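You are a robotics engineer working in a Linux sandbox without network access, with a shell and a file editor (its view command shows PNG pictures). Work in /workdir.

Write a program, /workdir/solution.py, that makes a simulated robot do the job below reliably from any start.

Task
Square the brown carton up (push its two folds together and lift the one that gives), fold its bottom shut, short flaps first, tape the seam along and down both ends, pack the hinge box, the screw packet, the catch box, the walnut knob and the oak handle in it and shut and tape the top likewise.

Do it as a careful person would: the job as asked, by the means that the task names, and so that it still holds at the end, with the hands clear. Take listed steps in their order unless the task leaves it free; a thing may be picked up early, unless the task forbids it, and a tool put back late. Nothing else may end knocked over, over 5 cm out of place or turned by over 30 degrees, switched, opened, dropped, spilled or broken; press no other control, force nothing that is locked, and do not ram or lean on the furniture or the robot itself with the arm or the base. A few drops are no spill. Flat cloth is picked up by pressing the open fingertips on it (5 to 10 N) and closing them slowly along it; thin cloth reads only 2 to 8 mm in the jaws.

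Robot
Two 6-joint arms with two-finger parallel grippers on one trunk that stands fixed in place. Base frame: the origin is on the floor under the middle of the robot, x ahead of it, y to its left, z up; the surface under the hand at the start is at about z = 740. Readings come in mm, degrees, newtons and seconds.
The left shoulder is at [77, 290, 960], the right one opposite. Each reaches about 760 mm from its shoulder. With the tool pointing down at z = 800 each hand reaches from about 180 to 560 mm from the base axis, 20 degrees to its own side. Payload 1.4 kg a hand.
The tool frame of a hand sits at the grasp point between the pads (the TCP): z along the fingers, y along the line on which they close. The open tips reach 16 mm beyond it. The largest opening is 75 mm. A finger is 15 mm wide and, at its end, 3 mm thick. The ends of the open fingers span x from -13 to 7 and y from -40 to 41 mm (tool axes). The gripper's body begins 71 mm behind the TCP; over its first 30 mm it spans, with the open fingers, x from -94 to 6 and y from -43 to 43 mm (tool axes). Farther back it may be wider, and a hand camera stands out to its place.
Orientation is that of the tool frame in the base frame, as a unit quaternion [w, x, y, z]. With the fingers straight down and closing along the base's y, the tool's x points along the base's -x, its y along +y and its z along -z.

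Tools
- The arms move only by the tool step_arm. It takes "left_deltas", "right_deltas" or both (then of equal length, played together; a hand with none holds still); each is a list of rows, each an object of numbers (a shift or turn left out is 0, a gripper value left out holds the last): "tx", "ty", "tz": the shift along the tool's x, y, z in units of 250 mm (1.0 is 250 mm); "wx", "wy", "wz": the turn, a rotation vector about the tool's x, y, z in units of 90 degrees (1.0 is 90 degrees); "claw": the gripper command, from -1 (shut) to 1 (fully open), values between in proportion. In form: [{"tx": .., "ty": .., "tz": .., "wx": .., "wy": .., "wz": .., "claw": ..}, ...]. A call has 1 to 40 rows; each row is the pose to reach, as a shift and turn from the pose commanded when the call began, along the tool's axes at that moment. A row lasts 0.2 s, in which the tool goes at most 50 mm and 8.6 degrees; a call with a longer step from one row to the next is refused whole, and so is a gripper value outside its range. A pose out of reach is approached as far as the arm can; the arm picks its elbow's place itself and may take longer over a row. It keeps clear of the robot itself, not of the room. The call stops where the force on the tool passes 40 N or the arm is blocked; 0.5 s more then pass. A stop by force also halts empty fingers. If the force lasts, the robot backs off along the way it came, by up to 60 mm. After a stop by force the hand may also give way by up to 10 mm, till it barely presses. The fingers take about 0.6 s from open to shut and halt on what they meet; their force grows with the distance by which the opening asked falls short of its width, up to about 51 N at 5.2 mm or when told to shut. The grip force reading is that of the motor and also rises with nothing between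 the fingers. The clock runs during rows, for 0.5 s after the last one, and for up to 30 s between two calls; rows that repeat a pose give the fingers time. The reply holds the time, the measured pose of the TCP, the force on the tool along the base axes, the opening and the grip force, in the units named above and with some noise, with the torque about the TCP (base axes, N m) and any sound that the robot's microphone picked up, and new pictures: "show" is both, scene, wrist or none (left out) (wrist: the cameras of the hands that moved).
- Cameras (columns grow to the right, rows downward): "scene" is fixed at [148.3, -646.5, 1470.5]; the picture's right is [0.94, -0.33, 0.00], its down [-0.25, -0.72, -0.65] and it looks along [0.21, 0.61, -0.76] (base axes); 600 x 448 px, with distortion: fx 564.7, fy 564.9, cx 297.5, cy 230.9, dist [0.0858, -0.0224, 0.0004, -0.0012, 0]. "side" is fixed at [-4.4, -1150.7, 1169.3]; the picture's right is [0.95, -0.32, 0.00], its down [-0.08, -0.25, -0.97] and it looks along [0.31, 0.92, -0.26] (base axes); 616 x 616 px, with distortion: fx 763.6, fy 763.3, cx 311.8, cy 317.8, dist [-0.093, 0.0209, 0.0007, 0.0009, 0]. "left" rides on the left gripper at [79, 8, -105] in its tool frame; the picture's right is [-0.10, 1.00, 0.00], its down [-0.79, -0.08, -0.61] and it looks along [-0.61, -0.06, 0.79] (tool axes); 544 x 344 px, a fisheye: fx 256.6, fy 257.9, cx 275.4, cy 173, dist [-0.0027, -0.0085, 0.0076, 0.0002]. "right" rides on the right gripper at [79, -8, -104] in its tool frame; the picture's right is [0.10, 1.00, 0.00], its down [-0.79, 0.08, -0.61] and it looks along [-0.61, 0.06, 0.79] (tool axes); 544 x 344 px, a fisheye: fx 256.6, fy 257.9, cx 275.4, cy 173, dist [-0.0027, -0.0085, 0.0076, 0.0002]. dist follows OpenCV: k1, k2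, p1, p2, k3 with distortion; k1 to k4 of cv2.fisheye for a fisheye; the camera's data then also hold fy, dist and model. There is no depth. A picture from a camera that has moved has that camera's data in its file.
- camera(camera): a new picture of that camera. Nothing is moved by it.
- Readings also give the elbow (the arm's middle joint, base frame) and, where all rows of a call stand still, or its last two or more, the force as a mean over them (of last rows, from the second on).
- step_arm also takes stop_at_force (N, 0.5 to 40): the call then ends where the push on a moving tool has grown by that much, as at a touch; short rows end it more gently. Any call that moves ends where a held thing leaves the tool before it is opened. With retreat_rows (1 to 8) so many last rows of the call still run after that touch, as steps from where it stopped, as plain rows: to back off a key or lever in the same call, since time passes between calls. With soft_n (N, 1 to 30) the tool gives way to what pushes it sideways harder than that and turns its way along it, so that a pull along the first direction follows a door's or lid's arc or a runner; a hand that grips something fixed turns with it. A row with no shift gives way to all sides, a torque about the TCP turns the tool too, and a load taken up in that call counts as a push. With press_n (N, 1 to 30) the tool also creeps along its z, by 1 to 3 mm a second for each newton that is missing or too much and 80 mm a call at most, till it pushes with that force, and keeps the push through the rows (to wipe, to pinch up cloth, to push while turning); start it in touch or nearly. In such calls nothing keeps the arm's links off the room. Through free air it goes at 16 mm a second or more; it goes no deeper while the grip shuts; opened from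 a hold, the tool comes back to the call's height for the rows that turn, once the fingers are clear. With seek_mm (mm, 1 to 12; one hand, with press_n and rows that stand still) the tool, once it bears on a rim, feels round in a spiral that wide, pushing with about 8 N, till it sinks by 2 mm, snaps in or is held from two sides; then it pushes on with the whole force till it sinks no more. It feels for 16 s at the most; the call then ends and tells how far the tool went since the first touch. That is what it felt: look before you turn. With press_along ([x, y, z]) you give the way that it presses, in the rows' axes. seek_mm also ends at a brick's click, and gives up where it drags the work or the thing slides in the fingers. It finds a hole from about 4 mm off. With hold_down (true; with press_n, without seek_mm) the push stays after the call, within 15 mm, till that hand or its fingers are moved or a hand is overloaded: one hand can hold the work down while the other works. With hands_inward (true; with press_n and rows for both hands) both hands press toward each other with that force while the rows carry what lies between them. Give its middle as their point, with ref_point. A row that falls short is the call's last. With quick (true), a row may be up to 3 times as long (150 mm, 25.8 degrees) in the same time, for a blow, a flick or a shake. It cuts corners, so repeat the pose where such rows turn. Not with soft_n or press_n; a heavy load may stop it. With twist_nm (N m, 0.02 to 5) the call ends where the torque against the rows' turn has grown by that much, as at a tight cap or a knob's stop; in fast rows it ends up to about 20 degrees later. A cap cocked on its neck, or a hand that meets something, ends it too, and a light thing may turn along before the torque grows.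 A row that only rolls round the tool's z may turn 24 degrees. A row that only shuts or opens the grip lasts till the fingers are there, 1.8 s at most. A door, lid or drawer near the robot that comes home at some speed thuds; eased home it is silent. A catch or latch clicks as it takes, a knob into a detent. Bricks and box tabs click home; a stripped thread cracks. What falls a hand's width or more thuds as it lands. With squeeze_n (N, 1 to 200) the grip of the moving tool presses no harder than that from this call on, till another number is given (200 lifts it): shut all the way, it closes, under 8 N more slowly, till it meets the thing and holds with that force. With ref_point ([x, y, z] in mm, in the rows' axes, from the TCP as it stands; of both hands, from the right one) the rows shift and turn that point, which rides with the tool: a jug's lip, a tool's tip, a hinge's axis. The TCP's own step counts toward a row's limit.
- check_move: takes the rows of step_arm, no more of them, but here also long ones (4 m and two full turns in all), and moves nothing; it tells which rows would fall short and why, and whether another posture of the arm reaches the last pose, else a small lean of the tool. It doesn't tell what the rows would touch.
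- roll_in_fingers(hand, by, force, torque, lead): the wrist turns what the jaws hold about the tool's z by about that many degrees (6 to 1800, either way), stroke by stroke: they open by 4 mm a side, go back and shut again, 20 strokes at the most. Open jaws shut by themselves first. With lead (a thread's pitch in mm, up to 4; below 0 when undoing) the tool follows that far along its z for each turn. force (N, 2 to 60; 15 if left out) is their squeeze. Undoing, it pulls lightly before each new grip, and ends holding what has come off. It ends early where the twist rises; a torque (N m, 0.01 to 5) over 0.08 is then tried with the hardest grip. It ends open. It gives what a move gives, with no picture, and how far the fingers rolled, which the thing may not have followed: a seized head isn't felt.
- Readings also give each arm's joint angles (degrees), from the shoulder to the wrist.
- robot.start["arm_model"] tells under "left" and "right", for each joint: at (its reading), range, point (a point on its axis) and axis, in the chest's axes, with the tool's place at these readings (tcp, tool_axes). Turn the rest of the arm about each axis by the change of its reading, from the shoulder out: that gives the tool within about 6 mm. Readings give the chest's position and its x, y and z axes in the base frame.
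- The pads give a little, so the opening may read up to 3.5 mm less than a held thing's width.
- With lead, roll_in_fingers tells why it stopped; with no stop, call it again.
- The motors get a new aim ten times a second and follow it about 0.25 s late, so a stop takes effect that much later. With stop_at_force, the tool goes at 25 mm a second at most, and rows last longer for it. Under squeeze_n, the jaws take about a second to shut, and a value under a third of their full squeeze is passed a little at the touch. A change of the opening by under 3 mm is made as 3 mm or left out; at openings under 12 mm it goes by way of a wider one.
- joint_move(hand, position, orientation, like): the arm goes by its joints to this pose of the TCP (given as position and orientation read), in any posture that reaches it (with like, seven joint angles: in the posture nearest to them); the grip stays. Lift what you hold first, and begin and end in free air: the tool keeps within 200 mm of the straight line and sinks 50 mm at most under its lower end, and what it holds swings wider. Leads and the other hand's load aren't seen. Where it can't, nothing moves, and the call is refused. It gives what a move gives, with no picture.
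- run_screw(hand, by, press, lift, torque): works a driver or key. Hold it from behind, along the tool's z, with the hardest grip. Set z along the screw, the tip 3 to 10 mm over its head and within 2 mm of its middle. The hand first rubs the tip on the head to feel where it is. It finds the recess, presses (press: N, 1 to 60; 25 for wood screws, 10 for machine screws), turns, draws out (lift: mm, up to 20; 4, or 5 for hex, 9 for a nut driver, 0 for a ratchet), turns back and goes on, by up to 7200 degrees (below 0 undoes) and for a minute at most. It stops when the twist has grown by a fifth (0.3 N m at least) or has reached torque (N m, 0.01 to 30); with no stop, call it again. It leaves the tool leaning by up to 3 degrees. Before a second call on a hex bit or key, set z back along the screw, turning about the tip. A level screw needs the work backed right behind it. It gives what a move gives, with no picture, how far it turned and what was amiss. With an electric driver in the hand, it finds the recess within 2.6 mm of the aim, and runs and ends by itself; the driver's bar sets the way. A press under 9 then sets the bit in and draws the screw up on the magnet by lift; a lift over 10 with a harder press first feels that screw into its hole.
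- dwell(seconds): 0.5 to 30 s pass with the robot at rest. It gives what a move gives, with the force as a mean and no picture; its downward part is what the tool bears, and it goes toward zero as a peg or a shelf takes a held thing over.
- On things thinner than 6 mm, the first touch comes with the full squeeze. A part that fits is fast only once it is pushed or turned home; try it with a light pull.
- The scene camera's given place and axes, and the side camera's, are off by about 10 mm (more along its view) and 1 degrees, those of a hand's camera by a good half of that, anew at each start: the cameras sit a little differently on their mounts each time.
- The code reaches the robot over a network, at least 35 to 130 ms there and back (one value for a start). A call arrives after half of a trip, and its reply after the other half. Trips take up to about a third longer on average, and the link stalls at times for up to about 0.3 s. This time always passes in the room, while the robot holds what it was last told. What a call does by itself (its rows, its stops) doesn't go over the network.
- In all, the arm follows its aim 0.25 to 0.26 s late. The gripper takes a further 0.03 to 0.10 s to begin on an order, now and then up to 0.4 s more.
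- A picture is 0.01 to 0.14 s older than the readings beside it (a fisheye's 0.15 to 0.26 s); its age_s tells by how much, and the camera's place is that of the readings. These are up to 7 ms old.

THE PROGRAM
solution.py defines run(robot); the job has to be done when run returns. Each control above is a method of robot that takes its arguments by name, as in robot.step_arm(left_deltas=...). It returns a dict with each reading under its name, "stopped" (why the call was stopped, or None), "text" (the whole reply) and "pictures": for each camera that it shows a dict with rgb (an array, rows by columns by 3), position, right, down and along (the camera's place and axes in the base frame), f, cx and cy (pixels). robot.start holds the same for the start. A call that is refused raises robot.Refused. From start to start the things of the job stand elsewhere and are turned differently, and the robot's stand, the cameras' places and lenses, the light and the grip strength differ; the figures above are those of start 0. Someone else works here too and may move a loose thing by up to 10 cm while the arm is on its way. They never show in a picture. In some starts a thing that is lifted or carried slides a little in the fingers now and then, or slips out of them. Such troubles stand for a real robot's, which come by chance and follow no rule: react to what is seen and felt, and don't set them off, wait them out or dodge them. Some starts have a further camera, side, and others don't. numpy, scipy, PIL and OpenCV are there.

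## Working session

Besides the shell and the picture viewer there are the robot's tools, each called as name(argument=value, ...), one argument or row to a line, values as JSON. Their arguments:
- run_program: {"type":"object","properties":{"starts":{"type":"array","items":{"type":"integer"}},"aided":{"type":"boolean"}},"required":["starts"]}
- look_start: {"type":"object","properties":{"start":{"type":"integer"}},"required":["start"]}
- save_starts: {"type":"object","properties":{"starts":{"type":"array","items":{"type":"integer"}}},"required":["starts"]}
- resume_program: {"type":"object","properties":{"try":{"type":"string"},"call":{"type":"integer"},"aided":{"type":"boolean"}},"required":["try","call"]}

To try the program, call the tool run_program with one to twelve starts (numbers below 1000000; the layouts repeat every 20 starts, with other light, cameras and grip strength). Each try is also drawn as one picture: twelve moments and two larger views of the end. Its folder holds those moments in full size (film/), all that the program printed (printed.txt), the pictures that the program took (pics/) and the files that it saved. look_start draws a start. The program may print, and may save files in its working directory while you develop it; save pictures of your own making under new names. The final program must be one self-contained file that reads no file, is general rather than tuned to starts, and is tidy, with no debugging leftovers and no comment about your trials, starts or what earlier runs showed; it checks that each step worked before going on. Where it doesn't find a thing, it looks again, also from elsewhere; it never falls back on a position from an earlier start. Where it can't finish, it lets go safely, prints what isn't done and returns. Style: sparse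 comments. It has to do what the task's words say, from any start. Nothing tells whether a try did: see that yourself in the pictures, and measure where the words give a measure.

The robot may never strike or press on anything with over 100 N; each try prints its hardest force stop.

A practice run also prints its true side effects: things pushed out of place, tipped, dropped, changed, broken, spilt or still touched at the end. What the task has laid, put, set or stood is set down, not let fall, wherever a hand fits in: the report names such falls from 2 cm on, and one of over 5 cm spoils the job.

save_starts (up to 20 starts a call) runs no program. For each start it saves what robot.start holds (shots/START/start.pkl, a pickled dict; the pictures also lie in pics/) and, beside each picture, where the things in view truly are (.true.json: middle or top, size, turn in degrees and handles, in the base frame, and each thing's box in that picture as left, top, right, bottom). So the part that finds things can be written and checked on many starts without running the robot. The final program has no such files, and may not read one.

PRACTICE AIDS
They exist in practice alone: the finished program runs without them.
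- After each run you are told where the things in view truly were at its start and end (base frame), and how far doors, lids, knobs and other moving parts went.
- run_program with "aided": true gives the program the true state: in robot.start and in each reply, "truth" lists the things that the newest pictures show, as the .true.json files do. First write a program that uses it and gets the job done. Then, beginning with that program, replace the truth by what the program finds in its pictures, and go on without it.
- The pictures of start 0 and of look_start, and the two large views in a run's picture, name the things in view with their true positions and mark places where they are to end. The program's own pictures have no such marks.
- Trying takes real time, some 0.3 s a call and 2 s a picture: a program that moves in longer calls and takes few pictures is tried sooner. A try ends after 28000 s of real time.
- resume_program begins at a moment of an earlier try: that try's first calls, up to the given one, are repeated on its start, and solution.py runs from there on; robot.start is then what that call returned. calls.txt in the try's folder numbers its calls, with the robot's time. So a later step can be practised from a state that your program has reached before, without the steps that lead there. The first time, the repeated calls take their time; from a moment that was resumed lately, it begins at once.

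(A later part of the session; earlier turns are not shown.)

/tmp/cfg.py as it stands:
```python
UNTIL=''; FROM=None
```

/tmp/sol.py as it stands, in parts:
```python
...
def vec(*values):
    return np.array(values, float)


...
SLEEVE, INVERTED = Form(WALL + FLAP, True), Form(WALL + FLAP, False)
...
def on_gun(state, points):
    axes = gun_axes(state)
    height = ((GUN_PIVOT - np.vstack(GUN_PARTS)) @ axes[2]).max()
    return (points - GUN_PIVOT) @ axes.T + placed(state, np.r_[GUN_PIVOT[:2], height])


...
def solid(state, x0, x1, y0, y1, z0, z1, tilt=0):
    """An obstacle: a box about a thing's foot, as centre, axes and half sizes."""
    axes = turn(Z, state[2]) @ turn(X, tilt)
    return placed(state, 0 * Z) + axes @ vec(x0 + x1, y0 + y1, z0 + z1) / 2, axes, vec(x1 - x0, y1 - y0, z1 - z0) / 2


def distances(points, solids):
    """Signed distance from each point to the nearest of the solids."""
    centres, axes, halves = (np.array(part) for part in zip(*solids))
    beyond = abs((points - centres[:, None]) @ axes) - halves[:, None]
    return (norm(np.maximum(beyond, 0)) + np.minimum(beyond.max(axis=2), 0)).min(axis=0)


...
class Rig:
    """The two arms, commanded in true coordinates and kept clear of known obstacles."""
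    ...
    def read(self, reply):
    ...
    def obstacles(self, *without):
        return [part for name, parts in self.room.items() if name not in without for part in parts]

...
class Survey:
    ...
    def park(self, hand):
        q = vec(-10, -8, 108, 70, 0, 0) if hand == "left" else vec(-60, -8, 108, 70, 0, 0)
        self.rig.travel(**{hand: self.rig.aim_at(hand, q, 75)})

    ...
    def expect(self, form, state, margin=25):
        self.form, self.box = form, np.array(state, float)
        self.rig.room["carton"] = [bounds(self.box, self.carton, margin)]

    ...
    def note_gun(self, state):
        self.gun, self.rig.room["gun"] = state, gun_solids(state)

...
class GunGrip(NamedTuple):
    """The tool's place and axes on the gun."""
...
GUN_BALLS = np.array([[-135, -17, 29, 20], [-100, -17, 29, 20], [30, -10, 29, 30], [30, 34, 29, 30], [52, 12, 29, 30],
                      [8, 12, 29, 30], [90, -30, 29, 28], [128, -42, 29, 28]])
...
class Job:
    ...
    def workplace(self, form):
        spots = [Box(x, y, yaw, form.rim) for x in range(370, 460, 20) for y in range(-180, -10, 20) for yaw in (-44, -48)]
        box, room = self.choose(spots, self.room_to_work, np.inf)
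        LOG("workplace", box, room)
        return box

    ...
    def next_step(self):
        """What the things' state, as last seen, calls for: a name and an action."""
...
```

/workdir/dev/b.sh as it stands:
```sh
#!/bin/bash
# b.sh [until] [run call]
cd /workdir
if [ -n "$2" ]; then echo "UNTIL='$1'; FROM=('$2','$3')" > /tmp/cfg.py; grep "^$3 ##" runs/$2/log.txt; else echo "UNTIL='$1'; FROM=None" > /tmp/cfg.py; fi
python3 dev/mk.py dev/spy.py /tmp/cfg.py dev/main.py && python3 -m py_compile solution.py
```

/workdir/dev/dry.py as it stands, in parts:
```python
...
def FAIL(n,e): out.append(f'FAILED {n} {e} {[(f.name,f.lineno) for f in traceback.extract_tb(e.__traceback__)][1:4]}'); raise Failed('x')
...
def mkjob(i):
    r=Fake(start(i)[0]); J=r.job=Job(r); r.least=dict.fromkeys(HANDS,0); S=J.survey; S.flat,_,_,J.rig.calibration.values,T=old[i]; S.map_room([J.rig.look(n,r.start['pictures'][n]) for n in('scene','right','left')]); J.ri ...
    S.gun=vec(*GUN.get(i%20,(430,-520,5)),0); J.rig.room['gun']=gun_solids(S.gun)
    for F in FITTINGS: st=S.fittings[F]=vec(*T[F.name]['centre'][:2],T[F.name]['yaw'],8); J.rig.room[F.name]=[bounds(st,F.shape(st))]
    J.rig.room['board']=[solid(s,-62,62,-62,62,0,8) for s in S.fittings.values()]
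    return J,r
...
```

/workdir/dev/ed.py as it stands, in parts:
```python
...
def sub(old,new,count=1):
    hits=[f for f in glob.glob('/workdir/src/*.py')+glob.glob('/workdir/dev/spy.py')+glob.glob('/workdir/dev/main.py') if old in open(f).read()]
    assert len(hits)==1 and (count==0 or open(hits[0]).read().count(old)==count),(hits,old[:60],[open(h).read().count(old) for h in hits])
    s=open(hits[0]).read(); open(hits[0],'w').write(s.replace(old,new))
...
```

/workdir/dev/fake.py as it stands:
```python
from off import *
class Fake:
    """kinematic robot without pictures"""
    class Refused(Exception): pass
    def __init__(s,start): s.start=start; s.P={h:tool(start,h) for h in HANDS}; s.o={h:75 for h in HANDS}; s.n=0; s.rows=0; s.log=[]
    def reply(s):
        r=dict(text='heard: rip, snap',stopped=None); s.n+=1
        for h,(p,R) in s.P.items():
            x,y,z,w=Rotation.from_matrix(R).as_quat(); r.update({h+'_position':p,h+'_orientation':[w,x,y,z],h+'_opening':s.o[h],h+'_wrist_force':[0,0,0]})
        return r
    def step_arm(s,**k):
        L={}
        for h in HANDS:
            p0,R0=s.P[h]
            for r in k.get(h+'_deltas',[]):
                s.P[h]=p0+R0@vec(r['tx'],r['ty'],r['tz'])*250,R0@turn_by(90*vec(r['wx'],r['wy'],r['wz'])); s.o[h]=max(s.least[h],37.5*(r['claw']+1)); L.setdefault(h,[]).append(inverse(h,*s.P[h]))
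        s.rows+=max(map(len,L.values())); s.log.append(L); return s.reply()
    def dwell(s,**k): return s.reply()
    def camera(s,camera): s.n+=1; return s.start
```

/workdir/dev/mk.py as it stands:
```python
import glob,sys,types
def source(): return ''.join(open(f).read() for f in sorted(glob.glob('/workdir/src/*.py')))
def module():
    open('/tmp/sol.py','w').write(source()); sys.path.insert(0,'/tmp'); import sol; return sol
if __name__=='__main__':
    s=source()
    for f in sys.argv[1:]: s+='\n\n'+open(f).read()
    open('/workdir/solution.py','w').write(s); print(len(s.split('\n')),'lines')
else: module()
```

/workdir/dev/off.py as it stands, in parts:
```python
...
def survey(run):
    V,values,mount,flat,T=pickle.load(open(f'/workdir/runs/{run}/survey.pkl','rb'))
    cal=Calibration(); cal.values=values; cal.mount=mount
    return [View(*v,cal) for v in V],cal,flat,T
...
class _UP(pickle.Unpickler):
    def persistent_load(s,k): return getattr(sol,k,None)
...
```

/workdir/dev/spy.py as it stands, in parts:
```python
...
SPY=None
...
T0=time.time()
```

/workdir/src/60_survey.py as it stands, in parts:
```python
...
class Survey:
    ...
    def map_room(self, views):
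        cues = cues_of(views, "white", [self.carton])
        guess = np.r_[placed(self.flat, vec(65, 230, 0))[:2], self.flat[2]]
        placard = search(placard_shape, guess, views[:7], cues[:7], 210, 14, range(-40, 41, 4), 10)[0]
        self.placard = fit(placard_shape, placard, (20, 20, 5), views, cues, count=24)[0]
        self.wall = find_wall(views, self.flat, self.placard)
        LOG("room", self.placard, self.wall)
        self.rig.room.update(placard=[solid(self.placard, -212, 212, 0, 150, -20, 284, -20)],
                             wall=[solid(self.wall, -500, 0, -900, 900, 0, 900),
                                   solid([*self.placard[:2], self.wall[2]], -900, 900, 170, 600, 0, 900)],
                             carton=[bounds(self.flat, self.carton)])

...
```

```bash
cd /workdir && dev/b.sh && cat dev/spy.py dev/main.py dev/ed.py && (PYTHONUNBUFFERED=1 dev/py dev/dry.py 0 1 2 3 4 5 6 8 9 > /tmp/d1.txt 2>&1 & PYTHONUNBUFFERED=1 dev/py dev/dry.py 10 11 12 13 14 15 16 17 18 19 > /tmp/d2.txt 2>&1; wait; cat /tmp/d1.txt /tmp/d2.txt | cut -c1-250)
```

```text
2218 lines
import pickle,time,os,traceback,sys
np.set_printoptions(precision=1,suppress=True,linewidth=220)
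SPY=None
def LOG(*a):
    s=' '.join(f'{x:.2f}' if isinstance(x,(float,np.floating)) else str(x) for x in a)
    if SPY: open('log.txt','a').write(f'{SPY.n} {s}\n')
    else: print(s)
def TRUE():
    if not SPY or not SPY.T: return ''
    s=SPY; c=s.T.get('brown carton',{})
    o=f"| C{c.get('centre')} y{c.get('yaw')} t{c.get('tilt')}{'' if 'brown carton' in s.fresh else '?'} ".replace('.0','')
    for k,t in sorted(s.T.items(),key=lambda kv:kv[0].split()[::-1]):
        if 'now' in t and 'back wall' not in k: o+=''.join(w[0] for w in k.split())[:2]+f"{t['now']:.0f}{'' if k in s.fresh else '?'} "
    return o
def PEEK(*a,cam='scene'):
    if SPY and SPY.aided: SPY.camera(cam); LOG(*a,TRUE())
    else: LOG(*a)
class Spy:
    def __init__(s,robot):
        s.r=robot; s.wrench=None; s.n=0; s.T={}; s.fresh=set(); s.Refused=robot.Refused; s.start=robot.start; s.aided='truth' in robot.start; s.see(robot.start)
    def see(s,r):
        if r.get('truth') and r.get('pictures'):
            s.fresh={t['name'].replace('brown carton ','') for t in r['truth']}
            for t in r['truth']: s.T[t['name'].replace('brown carton ','')]=t
    def call(s,k,**kw):
        r=getattr(s.r,k)(**kw); s.n+=1; s.see(r)
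        if k!='camera':
            s.wrench=[r.get(h+q) for h in HANDS for q in ('_wrist_force','_moment')]
            e=[l for l in r['text'].split('\n') if not l.startswith(('stops so far','clock','left_','right_','chest','left joints allow','right joints allow'))]
            if e: LOG('  >',' ; '.join(e)[:400])
        return r
    def camera(s,camera): return s.call('camera',camera=camera)
    def __getattr__(s,k): return lambda **kw: s.call(k,**kw)
def spy(robot):
    global SPY
    SPY=Spy(robot); os.makedirs('views',exist_ok=True); look=Rig.look
    def look2(rig,name,lens=None):
        v=look(rig,name,lens); v.n=SPY.n
        L={k:x for k,x in v.lens.items() if k!='rgb'}; L['jpg']=cv2.imencode('.jpg',v.lens['rgb'],[1,97,cv2.IMWRITE_JPEG_SAMPLING_FACTOR,cv2.IMWRITE_JPEG_SAMPLING_FACTOR_444])[1]
        pickle.dump((name,L,dict(rig.joints),dict(rig.opening),rig.calibration.values,rig.calibration.mount,SPY.T,SPY.fresh),open(f'views/{SPY.n:03d}_{name}.pkl','wb'))
        return v
    Rig.look=look2
    return SPY
def TAPE(job,label):
    r=job.rig; R=r.where('right').axes@WORK_GRIP.axes.T
    PEEK(label,job.box.local(r.where("left").point),r.force["left"],job.roller(),r.force["right"]@turn(Z,job.box.yaw),round(np.degrees(np.arcsin(-R[2,0]))))
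def ITEMS(job):
    if SPY and SPY.T: LOG('items',*[f"{f.name[:4]}{job.box.local(vec(*t['centre'])).round()+(0,0,93)} t{t['tilt']:.0f}" for f in FITTINGS if (t:=SPY.T.get(f.name)) and f.name not in [g.name for g in job.unpacked]])
def WHERE(name):
    t=SPY.T.get(name) if SPY else None
    return f"| {t['centre']} {t['yaw']} t{t.get('tilt')}{'' if name in SPY.fresh else '?'}".replace('.0','') if t else ''
def BOX():
    K=('brown carton','back wall','left wall','right wall')
    if not SPY or any(k not in SPY.T for k in K): return ''
    P=[vec(*SPY.T[k]['centre']) for k in K]; F=[k in SPY.fresh for k in K]
    c=(P[2]+P[3])/2 if F[2] and F[3] else (P[0]+P[1])/2
    return f"| {c[:2]} {azimuth(P[3]-P[2]):.1f}{'' if all(F) else ''.join('01'[f] for f in F)}"
import io
class PK(pickle.Pickler):
    def persistent_id(s,o):
        if o is SPY: return 'SPY'
        if isinstance(o,type) and globals().get(o.__name__) is o and o.__module__==Aim.__module__: return o.__name__
class UP(pickle.Unpickler):
    def persistent_load(s,k): return globals()[k]
def MARK(job,label):
    os.makedirs('state',exist_ok=True); PK(open(f'state/{SPY.n}.pkl','wb')).dump((job,SPY.n,SPY.T)); LOG('##',label,round(time.time()-T0))
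    if UNTIL and UNTIL in label: raise StopIteration
def FAIL(name,e):
    print('FAILED',SPY.n,name,str(e)[:60]); LOG('FAILED',name,e,[(f.name,f.lineno) for f in traceback.extract_tb(e.__traceback__)][1:]); PEEK('failed',SPY.wrench)
def RESTORE(run,label):
    job,SPY.n,SPY.T=UP(open(f'/workdir/runs/{run}/state/{label}.pkl','rb')).load()
    if len(job.survey.gun)==3:
        job.survey.gun=np.r_[job.survey.gun,0]
        if job.gun_home is not None: job.gun_home=np.r_[job.gun_home,0]
    return job
T0=time.time()
def run(robot):
    r=spy(robot); job=RESTORE(*FROM) if FROM else Job(r)
    try: job.work(); PEEK('## done')
    except StopIteration: pass
    except Exception as e: FAIL('END',e)
import glob
def sub(old,new,count=1):
    hits=[f for f in glob.glob('/workdir/src/*.py')+glob.glob('/workdir/dev/spy.py')+glob.glob('/workdir/dev/main.py') if old in open(f).read()]
    assert len(hits)==1 and (count==0 or open(hits[0]).read().count(old)==count),(hits,old[:60],[open(h).read().count(old) for h in hits])
    s=open(hits[0]).read(); open(hits[0],'w').write(s.replace(old,new))
def method(name,new,file=None):
    """replace a def (method or function) by name"""
    import re
    hits=[]
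    for f in glob.glob('/workdir/src/'+(file or '')+'*.py'):
        s=open(f).read()
        for m in re.finditer(r'^( *)def '+name+r'\(',s,re.M): hits.append((f,s,m))
    assert len(hits)==1,(name,[h[0] for h in hits])
    f,s,m=hits[0]; lines=s[m.start():].split('\n'); n=len(m.group(1)); k=1
    while k<len(lines) and (not lines[k].strip() or len(lines[k])-len(lines[k].lstrip())>n): k+=1
    while not lines[k-1].strip(): k-=1
    new=new.strip('\n')
    rest='\n'.join(lines[k:])
    open(f,'w').write(s[:m.start()]+(new+'\n'+rest if new else rest.lstrip('\n')))
0 11 s 285 3331 | flat [ 420 -110 -88] 9
1 9 s 254 3257 | 
2 10 s 283 3471 | flat [ 400 -110 -88] 14
3 11 s 284 3458 | flat [ 360 -110 -104] 10
4 11 s 284 3490 | flat [ 440 -110 -88] 11
5 10 s 284 3483 | flat [400 -90 -96] 14
6 10 s 272 3190 | flat [ 360 -170 -104] 14
8 11 s 269 3369 | flat [ 400 -130 -104] 14 | askew oak handle
9 10 s 295 3391 | flat [360 -70 -96] 14
10 9 s 277 3389 | 
11 10 s 286 3297 | flat [ 400 -130 -88] 14
12 10 s 278 3383 | 
13 10 s 284 3463 | flat [ 440 -170 -96] 14
14 11 s 295 3558 | flat [ 400 -170 -96] 14
15 10 s 282 3458 | flat [ 380 -110 -104] 14
16 10 s 296 3523 | flat [ 360 -70 -104] 14
17 12 s 293 3530 | flat [380 -70 -80] 14 | askew hinge box
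18 10 s 282 3455 | flat [ 420 -130 -104] 14
19 10 s 284 3452 | flat [ 360 -170 -96] 14
```

```bash
cd /workdir && cat src/45_shapes.py; cat dev/off.py
```

```text
# ---------------------------------------------------------------- the things of the job

def placed(state, points):
    """Points given about a thing's foot, in the base frame."""
    return np.asarray(points, float) @ turn(Z, state[2]).T + vec(state[0], state[1], TABLE)


def flat_shape(state):
    """The flat carton's four panels, about the middle of the long wall that lies on the table."""
    panels = (-94, 7.5, 36, 11.5, 112), (36, 11.5, 224, 11.5, 114), (-94, 0.5, 94, 0.5, 114), (94, 0.5, 224, 4, 112)
    return placed(state, [[[x0, -y, z0], [x1, -y, z1], [x1, y, z1], [x0, y, z0]] for x0, z0, x1, z1, y in panels])


HALF_LENGTH, HALF_WIDTH, WALL, FLAP = 95, 65, 97, 65


class Form(NamedTuple):
    """How the squared carton rests: with its other end open or shut, standing or lying with the worked end in front."""

    rim: float
    lying: bool

    def shape(self, state):
        """State: x, y and yaw, skew, and the angles of the worked end's flaps (long, short, long, short)."""
        ring = np.array([[-1, -1, 0], [1, -1, 0], [1, 1, 0], [-1, 1, 0]]) @ np.array(
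            [HALF_LENGTH * X, HALF_WIDTH * heading(90 + state[3])[0], Z])
        faces = [ring] if self.rim < WALL + FLAP else []
        for a, b, angle in zip(ring, np.roll(ring, -1, 0), state[4:]):
            along, top = (b - a) / norm(b - a), self.rim * Z
            c, d, flap = a + 2 * along + top, b - 2 * along + top, turn(along, -angle) @ (FLAP * Z)
            faces += [[a, b, b + top, a + top], [c, d, d + flap, c + flap]]
        if self.lying:
            faces = (faces - (self.rim - WALL / 2) * Z) @ turn(X, -90) + ring[2, 1] * Z
        return placed(state, faces)


SLEEVE, INVERTED = Form(WALL + FLAP, True), Form(WALL + FLAP, False)
ON_ITS_SIDE, UPRIGHT = Form(WALL + 2, True), Form(WALL + 2, False)


def drum(x, y, radius, z0, z1):
    ring = np.array([vec(x, y, 0) + radius * heading(30 * i)[0] for i in range(13)])
    sides = [[a + z0 * Z, b + z0 * Z, b + z1 * Z, a + z1 * Z] for a, b in zip(ring, ring[1:])]
    return np.array(sides + [ring[[i, i + 1, 10 - i, 11 - i]] + z1 * Z for i in range(5)])


GUN_PARTS = GUN_HANDLE, GUN_ROLL, GUN_NOSE = (block(-152, -29, -28, -6, 13, 45), drum(30, 12, 51, 4, 56),
                                              block(110, 154, -62, 0, 0, 58))
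GUN_HUB = drum(30, 12, 35, 54, 55)[12:]
GUN_PIVOT = vec(-60, -17, 29)
GUN_RESTS = {-180: 4, -90: 21, 0: 0, 90: 7}


def gun_axes(state):
    """State: x, y, yaw and roll. At 0 the gun lies on its plate; on its back or belly it rests with its nose raised."""
    rise = np.interp(state[3], *zip(*GUN_RESTS.items()))
    return turn(Z, state[2]) @ turn(Y, -rise) @ turn(X, state[3])


def on_gun(state, points):
    axes = gun_axes(state)
    height = ((GUN_PIVOT - np.vstack(GUN_PARTS)) @ axes[2]).max()
    return (points - GUN_PIVOT) @ axes.T + placed(state, np.r_[GUN_PIVOT[:2], height])


def gun_shape(state):
    """What is seen from above of the gun's blue parts: its handle and the hub of its roll."""
    parts = {0: np.vstack([GUN_HANDLE, GUN_HUB]), -180: np.minimum(GUN_HANDLE, (-42, 0, 58))}
    return on_gun(state, parts.get(state[3], GUN_HANDLE))


def roll_shape(state):
    return on_gun(state, np.maximum(GUN_ROLL, (-42, 20, 0)) if state[3] == -180 else GUN_ROLL)


def placard_shape(state):
    return placed(state, [[[-210, 0, 0], [210, 0, 0], [210, 96, 265], [-210, 96, 265]]])


class Fitting(NamedTuple):
    """A thing to pack, with its place on the box's floor and the lean of the hand that sets it there."""

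    name: str
    size: tuple
    cue: str
    along: float
    across: float = -13
    tilt: float = 18

    @property
    def turns(self):
        return (0,) if self.size[0] == self.size[1] else range(0, 180, 10)

    @property
    def rests(self):
        length, width, height = self.size
        return [self] if length == width else [self, self._replace(size=(length, height, width))]

    def shape(self, state):
        """State: x, y, yaw and the height of its foot above the table."""
        length, width, height = self.size
        if length == width:
            faces = np.vstack([drum(0, 0, 19, 20, 32), drum(0, 0, 13, 0, 6)[:12]])
        else:
            faces = block(-length / 2, length / 2, -width / 2, width / 2, 0, height)
        return placed(state, faces + state[3] * Z)


FITTINGS = (Fitting("hinge box", (80, 42, 26), "blue", 61), Fitting("screw packet", (56, 40, 30), "orange", 10, -24, 12),
            Fitting("catch box", (60, 32, 22), "white", -57), Fitting("walnut knob", (38, 38, 34), "walnut", 10, 27, 34),
            Fitting("oak handle", (90, 18, 25), "oak", -25))


def solid(state, x0, x1, y0, y1, z0, z1, tilt=0):
    """An obstacle: a box about a thing's foot, as centre, axes and half sizes."""
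    axes = turn(Z, state[2]) @ turn(X, tilt)
    return placed(state, 0 * Z) + axes @ vec(x0 + x1, y0 + y1, z0 + z1) / 2, axes, vec(x1 - x0, y1 - y0, z1 - z0) / 2


def distances(points, solids):
    """Signed distance from each point to the nearest of the solids."""
    centres, axes, halves = (np.array(part) for part in zip(*solids))
    beyond = abs((points - centres[:, None]) @ axes) - halves[:, None]
    return (norm(np.maximum(beyond, 0)) + np.minimum(beyond.max(axis=2), 0)).min(axis=0)


def bounds(state, faces, margin=0):
    points = (faces.reshape(-1, 3) - placed(state, 0 * Z)) @ turn(Z, state[2])
    return solid(state, *np.c_[points.min(axis=0) - margin, points.max(axis=0) + margin].ravel())


def gun_solids(state):
    return [bounds(state, on_gun(state, part)) for part in (GUN_HANDLE, GUN_ROLL, np.vstack([GUN_NOSE, GUN_NOSE - 50 * X]))]
import sys; sys.path.insert(0,'/workdir/dev')
import mk,pickle,json,time; from sol import *
np.set_printoptions(precision=1,suppress=True,linewidth=200)
def tool(r,h): w=r[h+'_orientation']; return vec(*r[h+'_position']),Rotation.from_quat([*w[1:],w[0]]).as_matrix()
def mkview(name,c,r,cal): return View(name,c,{h:inverse(h,*tool(r,h)) for h in HANDS},{h:r[h+'_opening'] for h in HANDS},cal)
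def start(i):
    s=pickle.load(open(f'/workdir/shots/{i}/start.pkl','rb'))
    T={t['name']:t for j in (i%20,i%20+20) for c in('scene','left','right','side') for t in json.load(open(f'/workdir/shots/{j}/pics/000_{c}.true.json'))['things']}
    return s,T
def draw(v,faces,col=(0,255,0),im=None):
    im=v.lens['rgb'][...,::-1].copy() if im is None else im
    for o in project(v.lens,v.pose,rim_points(faces,6)).reshape(len(faces),-1,2):
        o=o[o[:,0]>-1e3]
        if len(o)>1: cv2.polylines(im,[np.int32(o*8)],True,col,1,cv2.LINE_AA,3)
    return im
def mont(ims,cols,size=(408,258),labels=None):
    ims=[cv2.resize(np.uint8(np.nan_to_num(i,nan=.25)*255)[...,None].repeat(3,2) if i.ndim==2 else i,size,interpolation=cv2.INTER_AREA) for i in ims]
    for i,l in zip(ims,labels or []): cv2.putText(i,str(l),(3,16),0,.5,(0,255,255),2)
    while len(ims)%cols: ims.append(ims[0]*0)
    cv2.imwrite('/workdir/v/m.png',np.vstack([np.hstack(ims[i:i+cols]) for i in range(0,len(ims),cols)]))
def survey(run):
    V,values,mount,flat,T=pickle.load(open(f'/workdir/runs/{run}/survey.pkl','rb'))
    cal=Calibration(); cal.values=values; cal.mount=mount
    return [View(*v,cal) for v in V],cal,flat,T
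import glob,sol
def LOG(*a): print(*[f'{x:.2f}' if isinstance(x,(float,np.floating)) else x for x in a])
sol.LOG=sol.PEEK=LOG; sol.TAPE=sol.ITEMS=sol.TRUE=sol.BOX=sol.WHERE=lambda *a:""
def view(run,n,cal=None):
    name,L,j,o,values,mount,T,fresh=pickle.load(open(glob.glob(f'/workdir/runs/{run}/views/{n:03d}_*.pkl')[0],'rb'))
    L['rgb']=cv2.imdecode(L['jpg'],1)
    if cal is None: cal=Calibration(); cal.values=values; cal.mount=mount
    v=View(name,L,j,o,cal); v.T=T; v.fresh=fresh; v.q=j; v.n=n; return v
def numbers(run): return sorted({int(f.split('/')[-1][:3]) for f in glob.glob(f'/workdir/runs/{run}/views/*.pkl')})
import io,re,os
class _UP(pickle.Unpickler):
    def persistent_load(s,k): return getattr(sol,k,None)
def jobat(run,n): return _UP(open(f'/workdir/runs/{run}/state/{n}.pkl','rb')).load()[0]
def steps(run): return [(int(m[1]),m[2]) for m in re.finditer(r'^(\d+) ## (.*) \d+$',open(f'/workdir/runs/{run}/log.txt').read(),re.M)]
def boxes(run): return [(int(m[1]),vec(*map(float,m[2].split())),m[3]) for m in re.finditer(r'^(\d+) box \[(.*?)\](.*)',open(f'/workdir/runs/{run}/log.txt').read(),re.M)]
def ortho(v,x0=100,x1=750,y0=-900,y1=-200,s=2,im=None):
    g=np.stack(np.meshgrid(np.arange(x1,x0,-s),np.arange(y1,y0,-s),[740.],indexing='ij'),-1)[:,:,0]
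    o=sample(v.lens['rgb'][...,::-1].copy() if im is None else im,project(v.lens,v.pose,g))
    if im is None: o[(x1%100)//s::100//s,::4]=(0,255,0); o[::4,(y1%100)//s::100//s]=(0,255,0)
    return o
```

```bash
cd /workdir && cat > /tmp/e.py <<'EOF'
from ed import *
sub("-900, 900, 170, 600, 0, 900","-900, 900, 200, 600, 0, 900")
sub('''    def persistent_load(s,k): return globals()[k]''','''    def persistent_load(s,k): return OldGrip if k=='GunGrip' else globals()[k]
class OldGrip(tuple):
    def __new__(c,*a): return GunGrip(*a[:2])''')
sub('''    return job
T0''','''    job.wariness=0; S=job.survey
    if len(job.rig.room.get('wall',[0,0]))==1: job.rig.room['wall'].append(solid([*S.placard[:2], S.wall[2]], -900, 900, 200, 600, 0, 900))
    job.rig.room['body']=Rig(SPY).room['body']
    return job
T0''')
EOF
dev/py /tmp/e.py; python3 - <<'EOF'
s=open('/workdir/dev/off.py').read()
s=s.replace("    def persistent_load(s,k): return getattr(sol,k,None)","    def persistent_load(s,k): return OldGrip if k=='GunGrip' else getattr(sol,k,None)\nclass OldGrip(tuple):\n    def __new__(c,*a): return GunGrip(*a[:2])")
open('/workdir/dev/off.py','w').write(s)
EOF
dev/b.sh "tip the" 089_start116 250; grep -n "" runs/089_start116/log.txt | sed -n '/:2[0-9][0-9] /p' | cut -c1-170 | head -50
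```

```text
250 ## turn the tape gun 945
250 ## find the carton again 945
2223 lines
80:202 gun [ 379. -559.   16.    0.] 0.89 1.20 True 
81:204 gun held 21.80 [-0.5  0.4  2.7]
82:209 still there 0.90 0.86
83:211   > heard: thud ; stopped in row 22 (right hand): the held thing left the tool; the commanded pose is now the measured one
84:211 FAILED tape the bottom what the right hand held slipped out [('tape', 1866), ('start_tape', 1808), ('travel', 848), ('glide', 705), ('play', 714), ('send', 755)]
85:211 failed [[-0.6, -0.5, 3.7], [-0.09, -0.07, 0.02], [0.7, -0.1, 0.0], [0.0, 0.02, 0.0]]
86:211 ## find the carton again 728
87:225 identify (162, False, array([ 412., -140.,  -43.,   -3.,   54.,   90.,   51.,   90.]), 0.89)  
88:227 gun 
89:229 gun [ 385. -762.  104.  -90.] 0.48 0.50 False [ 354. -772.  115. -180.] 0.36 0.34 False 
90:233 gun [ 463. -967.  276.  -90.] 0.43 0.44 False [ 447. -976.  282. -180.] 0.42 0.43 False 
91:237 gun [ 449. -994.  274. -180.] 0.45 0.46 False [ 471. -835.    8.   90.] 0.44 0.44 False 
92:244 gun 
93:246 gun [ 584. -480.  125.    0.] 0.77 1.25 False [ 584. -480.  125.    0.] 0.77 1.25 False 
94:250 gun [ 589. -478.  127.    0.] 0.78 1.35 True [ 553. -493.   56.    0.] 0.50 1.12 True 
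95:250 room to work 19.59
96:250 ## turn the tape gun 945
97:250 shift [ 529.1 -478.4   51.8    0. ] -43.57 [-0.3 -0.6 -0.7] False
98:250 FAILED turn the tape gun a pose is out of the right arm's reach [('shift_gun', 1758), ('take_gun', 1711), ('travel', 848), ('glide', 694), ('order', 683)]
99:250 failed [[0.7, -0.8, 0.7], [0.02, 0.01, -0.02], [0.9, -1.4, 0.4], [-0.01, 0.02, -0.03]]
100:250 ## find the carton again 945
101:262 identify (162, False, array([ 413., -139.,  -44.,   -3.,   52.,   90.,   51.,   90.]), 0.95)  
102:262 room to work 21.32
103:262 ## turn the tape gun 1000
104:262 shift [ 529.1 -478.4   51.8    0. ] -43.57 [-0.3 -0.6 -0.7] False
105:262 FAILED turn the tape gun a pose is out of the right arm's reach [('shift_gun', 1758), ('take_gun', 1711), ('travel', 848), ('glide', 694), ('order', 683)]
106:262 failed [[-1.0, 1.1, -0.4], [0.03, 0.06, 0.01], [-0.6, -1.5, -0.7], [0.04, 0.04, -0.03]]
107:262 ## find the carton again 1000
108:273 identify (162, False, array([ 413., -138.,  -44.,   -4.,   55.,   90.,   51.,   90.]), 0.93)  
109:273 room to work 21.62
110:273 ## turn the tape gun 1037
111:273 shift [ 529.1 -478.4   51.8    0. ] -43.57 [-0.3 -0.6 -0.7] False
112:273 FAILED turn the tape gun a pose is out of the right arm's reach [('shift_gun', 1758), ('take_gun', 1711), ('travel', 848), ('glide', 694), ('order', 683)]
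113:273 failed [[-1.3, 0.4, -2.0], [0.01, 0.0, -0.01], [-0.8, -0.4, -0.7], [0.03, 0.01, 0.02]]
114:273 ## find the carton again 1037
115:284 identify (162, False, array([ 412., -138.,  -44.,   -3.,   54.,   90.,   51.,   90.]), 0.95)  
116:284 room to work 20.99
117:284 ## turn the tape gun 1075
118:284 shift [ 529.1 -478.4   51.8    0. ] -43.57 [-0.3 -0.6 -0.7] False
119:284 FAILED turn the tape gun a pose is out of the right arm's reach [('shift_gun', 1758), ('take_gun', 1711), ('travel', 848), ('glide', 694), ('order', 683)]
120:284 failed [[0.0, 0.1, -0.2], [0.0, -0.01, 0.0], [-0.6, 0.5, -0.6], [0.02, 0.03, -0.02]]
121:284 ## find the carton again 1075
122:295 identify (162, False, array([ 413., -139.,  -43.,   -3.,   52.,   90.,   50.,   90.]), 0.94)  
123:295 room to work 20.00
124:295 ## turn the tape gun 1111
125:295 shift [ 529.1 -478.4   51.8    0. ] -43.57 [-0.3 -0.6 -0.7] False
126:295 FAILED turn the tape gun a pose is out of the right arm's reach [('shift_gun', 1758), ('take_gun', 1711), ('travel', 848), ('glide', 694), ('order', 683)]
127:295 failed [[0.1, 1.1, -1.7], [-0.02, -0.01, -0.02], [-1.0, 0.2, -1.5], [-0.02, -0.02, 0.01]]
128:295 ## find the carton again 1111
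```

```bash
cd /workdir && cat dev/fake.py && cat > dev/guncov.py <<'EOF'
from dry import *
import copy
rng=np.random.default_rng(int(sys.argv[1]))
r0=Job.right_gun
def rg(s):
    g=s.survey.gun.copy(); r0(s); g[3]={-180:-90,-90:0,90:0}[g[3]]; s.survey.note_gun(g); s.rig.robot.least['right']=0
Job.right_gun=rg
s0=Job.swing_gun
def sg(s): s.log.append('S'); s0(s)
Job.swing_gun=sg
for i in map(int,sys.argv[2:]):
  J0,r=mkjob(i); S=J0.survey; S.expect(INVERTED,np.r_[400,-100,-45,0,50,90,50,90],4); b=J0.workplace(INVERTED); S.expect(INVERTED,np.r_[b[:3],0,50,90,50,90],4); J0.gun_home=S.gun; S.park('left'); S.park('right')
  n=0
  while n<12:
    g=vec(rng.uniform(300,650),rng.uniform(-700,-280),rng.uniform(-180,180),rng.choice([0,0,-180,-90,90])).round()
    pts=on_gun(g,GUN_BALLS[:,:3])
    if (distances(pts,J0.rig.obstacles('table','gun'))-GUN_BALLS[:,3]).min()<0: continue
    n+=1
    J=copy.deepcopy(J0); J.rig.robot.job=J; J.survey.note_gun(g); J.log=[]; t=time.time()
    try:
        for k in range(14):
            name,a=J.next_step()
            if name.startswith('tape') or 'room' in name: J.log.append('OK'); break
            J.log.append(name[0]); a()
    except Failed as e: J.log.append(' FAIL '+str(e)[:30]+str([f.name for f in traceback.extract_tb(e.__traceback__)][1:4]))
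    print(i,g,''.join(J.log),J.survey.gun.round(),round(time.time()-t))
EOF
(PYTHONUNBUFFERED=1 timeout 550 dev/py dev/guncov.py 0 16 6 > /tmp/d1.txt 2>&1 & PYTHONUNBUFFERED=1 timeout 550 dev/py dev/guncov.py 1 0 13 > /tmp/d2.txt 2>&1; wait; cat /tmp/d1.txt /tmp/d2.txt | cut -c1-200)
```

```text
from off import *
class Fake:
    """kinematic robot without pictures"""
    class Refused(Exception): pass
    def __init__(s,start): s.start=start; s.P={h:tool(start,h) for h in HANDS}; s.o={h:75 for h in HANDS}; s.n=0; s.rows=0; s.log=[]
    def reply(s):
        r=dict(text='heard: rip, snap',stopped=None); s.n+=1
        for h,(p,R) in s.P.items():
            x,y,z,w=Rotation.from_matrix(R).as_quat(); r.update({h+'_position':p,h+'_orientation':[w,x,y,z],h+'_opening':s.o[h],h+'_wrist_force':[0,0,0]})
        return r
    def step_arm(s,**k):
        L={}
        for h in HANDS:
            p0,R0=s.P[h]
            for r in k.get(h+'_deltas',[]):
                s.P[h]=p0+R0@vec(r['tx'],r['ty'],r['tz'])*250,R0@turn_by(90*vec(r['wx'],r['wy'],r['wz'])); s.o[h]=max(s.least[h],37.5*(r['claw']+1)); L.setdefault(h,[]).append(inverse(h,*s.P[h]))
        s.rows+=max(map(len,L.values())); s.log.append(L); return s.reply()
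    def dwell(s,**k): return s.reply()
    def camera(s,camera): s.n+=1; return s.start
16 [ 523. -587. -165.    0.] tSOK [ 523. -587.  -95.    0.] 1
16 [ 555. -472.  157.    0.] tStStOK [ 555. -472.   42.    0.] 1
16 [ 555. -626.  131.    0.] tStStOK [ 555. -601.  266.    0.] 2
16 [ 405. -522. -170. -180.] ttrrtOK [ 495. -522.  -88.    0.] 12
16 [ 343. -418.   53.    0.] OK [ 343. -418.   53.    0.] 1
16 [ 540. -427.   68.  -90.] trtOK [ 600. -427.  -77.    0.] 4
16 [ 347. -397.    9.    0.] OK [ 347. -397.    9.    0.] 1
16 [ 409. -496.  140.    0.] tOK [ 329. -448.  110.    0.] 1
16 [ 425. -460.  -64.   90.] trtOK [ 455. -485.   31.    0.] 11
16 [ 508. -558.  -39.    0.] tOK [ 508. -533.  -89.    0.] 0
16 [ 380. -438. -150.   90.] tStSttrtOK [ 509. -523. -328.    0.] 44
16 [ 591. -369.  -94.  -90.] tStStStStStStStStStStStStStS [ 591. -369.  -94.  -90.] 156
6 [ 320. -559. -126.   90.] trtOK [ 531. -533.   34.    0.] 10
6 [ 442. -617. -147.    0.] tOK [ 412. -617. -132.    0.] 0
6 [ 503. -575.   62.   90.] tSrtOK [ 503. -600.   27.    0.] 2
6 [ 630. -547. -142.    0.] tStStStStStStOK [ 570. -547.  -88.    0.] 9
6 [ 475. -521.   43.   90.] trtOK [ 505. -571.   28.    0.] 3
6 [ 474. -478.  103.  -90.] tStrtOK [ 474. -503.  -87.    0.] 11
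6 [ 340. -394.  154.   90.] tSttrtOK [ 561. -533.   36.    0.] 22
6 [ 639. -694.  131.    0.] tS FAIL a pose is out of the right arm['shift_gun', 'sg', 'swing_gun'] [ 639. -694.  131.    0.] 2
6 [ 635. -638.  170.   90.] tS FAIL a pose is out of the right arm['shift_gun', 'sg', 'swing_gun'] [ 635. -638.  170.   90.] 6
6 [ 611. -355.   -7.    0.] tOK [ 551. -355.   53.    0.] 0
6 [ 581. -312.  -84.    0.] OK [ 581. -312.  -84.    0.] 1
6 [ 489. -514.  155.  -90.] tStSrtOK [ 501. -508.  275.    0.] 10
0 [ 409. -522.  118.   90.] tStrtOK [ 469. -547.   28.    0.] 8
0 [ 443. -469. -170.   90.] tStStrtOK [ 443. -494.   30.    0.] 31
0 [ 488. -562.  104.  -90.] tStStStStStStStStStStStStStS [ 488. -562.  124.  -90.] 92
0 [ 406. -510. -132.    0.] OK [ 406. -510. -132.    0.] 0
0 [ 371. -590.   90. -180.] ttrrtOK [ 461. -565.  -92.    0.] 12
0 [ 398. -496.  173.  -90.] tStrtOK [ 488. -521.  273.    0.] 9
0 [ 554. -473.  -80.   90.] trtOK [ 554. -498.   40.    0.] 3
0 [ 621. -683.   10.   90.] tStStS FAIL a pose is out of the right arm['shift_gun', 'sg', 'swing_gun'] [ 621. -683.   70.   90.] 6
0 [ 322. -431.  127. -180.] ttrtrtOK [ 479. -501.  -86.    0.] 29
0 [ 508. -591.  122. -180.] tStStrrtOK [ 508. -566.  -93.    0.] 10
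0 [ 479. -384. -127. -180.] tStStrrtOK [ 569. -434. -442.    0.] 31
0 [ 587. -413.  103.   90.] tStStStrtOK [ 497. -463.   38.    0.] 52
13 [ 581. -620. -151.    0.] tStStStStOK [ 551. -595.  -96.    0.] 7
13 [ 396. -697.   52. -180.] tStrrtOK [ 426. -672. -108.    0.] 5
13 [ 353. -497.  142.  -90.] trtOK [ 520. -574.  267.    0.] 7
13 [ 506. -690.   62. -180.] tStStStrrtOK [ 506. -665. -101.    0.] 15
13 [ 591. -674.  117. -180.] tStStStrtrtOK [ 531. -624.  -98.    0.] 19
13 [ 431. -567.   69.    0.] tOK [ 431. -542.   54.    0.] 0
13 [ 363. -534. -178.  -90.] ttrtOK [ 426. -579.  -96.    0.] 7
13 [ 447. -656.   48.    0.] tStOK [ 447. -656.   18.    0.] 1
13 [ 433. -395.   55.    0.] OK [ 433. -395.   55.    0.] 1
13 [ 420. -472. -109.  -90.] tStrtOK [ 510. -497.  -84.    0.] 3
13 [ 385. -592. -154.   90.] ttrtOK [ 355. -617.   11.    0.] 6
13 [ 432. -523.   59.    0.] OK [ 432. -523.   59.    0.] 0
```

```bash
cd /workdir && for d in runs/08[0-9]_* runs/07[0-9]_*; do n=$(grep -c "^0 ##" $d/log.txt 2>/dev/null); if [ "$n" = "1" ]; then echo "$(basename $d) $(tail -1 $d/log.txt | cut -c1-20) :: $(grep -h "slipped" $d/log.txt | grep FAILED | sed -E "s/FAILED //; s/what the (left|right) hand held slipped out//; s/, [0-9]+\)//g; s/[(']//g; s/, glide.*//" | tr '\n' ';' | cut -c1-220)"; fi; done
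```

```text
088_start61 442 ## done | C[463, :: 
088_start62 562 ## done | C[467, :: 
088_start63 504 ## done | C[478, :: 
088_start64 487 ## done | C[468, :: 264 pack the hinge box  [pack, pick;
088_start70 393 failed [[-3.8, 1 :: 
088_start72 485 failed [[0.9, -1 :: 
088_start73 561 ## done | C[480, :: 430 tape the top  [tape, start_tape, travel;
088_start78 484 ## done | C[481, :: 
089_start100 372 failed [[-0.6, 1 :: 267 turn the top up  [upend;
089_start105 451 ## done :: 
089_start106 353 failed [[-0.7, 1 :: 246 tape the bottom  [tape, start_tape, travel;
089_start110 425 ## done :: 
089_start112 506 ## done :: 149 tape the bottom  [tape, start_tape, travel;292 pack the screw packet  [pack, pick;476 put the tape gun back  [shift_gun;
089_start114 485 ## done :: 233 turn the top up  [upend;274 pack the hinge box  [pack, pick;
089_start116 318 failed [[-0.3, - :: 211 tape the bottom  [tape, start_tape, travel;
089_start119 400 failed [[0.0, 0. :: 294 turn the top up  [upend;
070_start0 460 failed | C[460,  :: 
070_start10 392 ## done | C[473, :: 
070_start2 338 failed | C[473,  :: 337 END  [work, recover, let_go, settle;
070_start3 427 failed | C[321,  :: 
070_start4 148 failed | C[381,  :: 
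071_start25 300 failed | C[334,  :: 
071_start26 312 failed | C[471,  :: 
071_start28 569 failed | C[504,  :: 410 tape the top  [tape, travel;
071_start29 274 failed | C[367,  :: 
071_start33 331 failed | C[339,  :: 
071_start34 460 ## done | C[466, :: 
071_start39 365 failed | C[330,  :: 
071_start4 478 ## done | C[452, :: 
073_start11 486 failed [[-1.7, 1 :: 
073_start12 457 ## done | C[464, :: 
073_start15 517 failed [[-0.7, 2 :: 
073_start16 564 failed [[0.0, 1. :: 245 turn the top up  [upend;
073_start17 454 failed [[-1.6, - :: 
073_start18 259 failed [[0.1, 1. :: 190 tape the bottom  [tape, lay_tape, travel;
073_start25 641 failed [[0.6, -1 :: 566 tape the bottom  [tape, lay_tape, travel;
073_start29 586 failed [[-1.1, 2 :: 
075_start11 473 ## done | C[430, :: 
075_start15 469 ## done | C[469, :: 
075_start16 540 ## done | C[472, :: 305 turn the top up  [upend;
075_start17 808 failed [[-0.8, 2 :: 
075_start18 416 failed [[-2.5, 0 :: 331 pack the oak handle  [pack, pick;
075_start25 403 failed [[-0.6, 0 :: 
075_start26 455 ## done | C[464, :: 
075_start39 453 ## done | C[422, :: 
079_start40 471 ## done | C[435, :: 
079_start45 509 ## done | C[474, :: 332 pack the catch box  [pack, approach, travel;
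079_start48 462 ## done | C[474, :: 
079_start49 482 ## done | C[435, :: 
079_start53 565 ## done | C[435, :: 
079_start54 466 ## done | C[428, :: 
079_start57 465 failed [[1.1, 1. :: 177 tape the bottom  [tape, start_tape, travel;
079_start58 534 ## done | C[435, :: 
```

resume_program(
  try="089_start116",
  call=250,
  aided=true,
)

```text
start 116: the program ran to its end; ended at 858 s after 97 calls; force stops 0; side effects: none; picture: runs/093_start116/film.png
truly, at the start (base frame, mm): brown carton middle [290.0, -52.0, 742.0], turned -91.0 degrees; hinge box middle [481.0, 255.0, 761.0], turned -10.0 degrees; brown carton inside top [248.0, -51.0, 808.0], turned -91.0 degrees; screw packet middle [478.0, 161.0, 763.0], turned 1.0 degrees; catch box middle [376.0, 171.0, 759.0], turned -6.0 degrees; walnut knob middle [371.0, 266.0, 765.0], turned -94.0 degrees; oak handle middle [283.0, 225.0, 760.0], turned -88.0 degrees; brown carton back wall middle [288.0, -181.0, 750.0], turned to 178.0 degrees (shut 90.0, open 0.0); brown carton front top flap middle [372.0, -53.0, 742.0], turned to 0.0 degrees (shut 90.0, open 0.0); brown carton left wall middle [291.0, -21.0, 748.0], turned to 2.0 degrees (shut 90.0, open 0.0); brown carton back top flap middle [370.0, -183.0, 750.0], turned to 0.0 degrees (shut 90.0, open 0.0); brown carton left top flap middle [368.0, -23.0, 748.0], turned to 0.0 degrees (shut 90.0, open 0.0); brown carton right wall middle [288.0, -212.0, 744.0], turned to 2.0 degrees (shut 90.0, open 0.0); brown carton right top flap middle [365.0, -213.0, 744.0], turned to -0.0 degrees (shut 90.0, open 0.0); fittings board middle [387.0, 217.0, 744.0], turned -94.0 degrees; brown carton front bottom flap middle [209.0, -50.0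, 742.0], turned to 0.0 degrees (shut 90.0, open 0.0)
truly, at the end (base frame, mm): brown carton middle [372.0, -195.0, 854.0], turned -41.0 degrees; hinge box middle [481.0, 255.0, 761.0], turned -10.0 degrees; brown carton inside top [416.0, -145.0, 896.0], turned -41.0 degrees; screw packet middle [478.0, 161.0, 763.0], turned 1.0 degrees; catch box middle [376.0, 171.0, 759.0], turned -6.0 degrees; walnut knob middle [371.0, 266.0, 765.0], turned -94.0 degrees; oak handle middle [283.0, 225.0, 760.0], turned -88.0 degrees; brown carton right bottom flap middle [467.0, -188.0, 892.0], turned to 100.7 degrees (shut 90.0, open 0.0); brown carton front bottom flap middle [393.0, -170.0, 902.0], turned to 90.6 degrees (shut 90.0, open 0.0); brown carton back bottom flap middle [442.0, -124.0, 902.0], turned to 90.7 degrees (shut 90.0, open 0.0); brown carton right wall middle [491.0, -211.0, 854.0], turned to 87.2 degrees (shut 90.0, open 0.0); brown carton left bottom flap middle [369.0, -106.0, 893.0], turned to 98.7 degrees (shut 90.0, open 0.0); brown carton back wall middle [464.0, -99.0, 854.0], turned to 92.8 degrees (shut 90.0, open 0.0); brown carton left wall middle [345.0, -83.0, 854.0], turned to 87.2 degrees (shut 90.0, open 0.0); brown carton right top flap middle [491.0, -211.0, 777.0], turned to 0.0 degrees (shut 90.0, open 0.0); brown carton front top flap middle [372.0, -194.0, 773.0], turned to 1.2 degrees (shut 90.0, open 0.0)
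truly, parts that move: brown carton back wall turns from 90 (shut) to 0 (open) degrees: 178 at the start, 45 to 178 on the way, 92.8 at the end; brown carton front top flap turns from 90 (shut) to 0 (open) degrees: 0 at the start, 0 to 1.9 on the way, 1.2 at the end; brown carton left wall turns from 90 (shut) to 0 (open) degrees: 2 at the start, 2 to 135 on the way, 87.2 at the end; brown carton back top flap turns from 90 (shut) to 0 (open) degrees: 0 at the start, 0 to 1.3 on the way, 0.2 at the end; brown carton left top flap turns from 90 (shut) to 0 (open) degrees: 0 at the start, 0 to 4.6 on the way, 1.1 at the end; brown carton right wall turns from 90 (shut) to 0 (open) degrees: 2 at the start, 2 to 135 on the way, 87.2 at the end; brown carton right top flap turns from 90 (shut) to 0 (open) degrees: -0 at the start, -0 to -0 on the way, 0 at the end; brown carton front bottom flap turns from 90 (shut) to 0 (open) degrees: 0 at the start, -1.5 to 90.6 on the way, 90.6 at the end
```

```bash
cd /workdir && cut -c1-200 runs/093_start116/log.txt | grep -v -E "^[0-9]+ (wall|seam|press|top|passed|down) " | head -50; dev/b.sh "tip the" 089_start106 266
```

```text
250 ## find the carton again 593
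262 identify (162, False, array([ 413., -139.,  -44.,   -3.,   52.,   90.,   51.,   90.]), 0.96) | [ 417. -146.] -43.7 | C[369, -192, 854] y-44 t90 bb53 fb53 lb99 rb100 ft2 lt1? rt0 lw87 rw87 
262 room to work 21.26
262 ## turn the tape gun 620
262 shift [ 529.1 -478.4   51.8    0. ] -127.82 (1, 1) [-0.3  0.  -0.9]
262 swing [ -70. -100.   32.    0.  -80.] 5.08
268 gun [ 534. -434.  223.    0.] 0.63 1.06 True [ 510. -494.   48.    0.] 0.87 0.78 False | [507, -503, 769] 50 t0
272 gun [ 492. -441.  305.    0.] 0.53 1.12 True [ 551. -456.  165.    0.] 0.49 1.11 False | [507, -503, 769] 50 t0
272 room to work 21.26
272 ## turn the tape gun 678
272 shift [ 492.4 -466.4  279.6    0. ] 23.68 (1, 1) [ 0.3  0.  -1. ]
274 gun [ 487. -477.    8.    0.] 0.49 1.27 False [ 483. -466.  349.    0.] 0.44 1.25 False | [507, -503, 769] 50 t0
276 gun [ 507. -494.   49.    0.] 0.83 1.41 True [ 500. -489.   55.  -90.] 0.61 0.89 False | [507, -503, 769] 50 t0
280 gun [ 507. -495.   50.    0.] 0.86 1.28 True [ 485. -461.  332.    0.] 0.51 0.89 False | [507, -503, 769] 50 t0
282 gun [ 508. -496.   49.    0.] 0.96 1.33 False [ 487. -461.  328.    0.] 0.40 0.87 False | [507, -503, 769] 50 t0
284 gun held 21.80 [-1.4  1.5  0.1]
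290 gun laid 1 [-1.   0.6 -3.3]
293 room to work 21.26
293 ## tape the bottom 771
296 gun [ 489. -469.  280.    0.] 0.91 1.41 True | [494, -473, 769] -80 t0
298 gun held 21.80 [-0.4  0.2  0.8]
303 still there 0.87 0.55
307   > heard: rip
309   > heard: rip
312   > heard: rip
316   > heard: rip
317   > heard: rip
318   > heard: rip
319   > heard: rip
322   > heard: rip
324   > heard: rip, rip
326   > heard: snap
335 gun laid 1 [ 0.1 -1.1 -3. ]
338 ## check the bottom tape 949
343 box [ 413.8 -138.8  -40.7   -4.8   90.    90.    90.    90. ] 0.85 | [ 418. -147.] -41.2 | C[372, -195, 854] y-41 t90 bb91 fb91 lb99 rb101 bt0? ft1 lt1 rt0? lw87 rw87 
347 tape [114.9 109.5 104.3 102.6 126.7  86.9  90.6  56.1]
347 ## tip the carton over 964
266 ## turn the tape gun 1154
2223 lines
```

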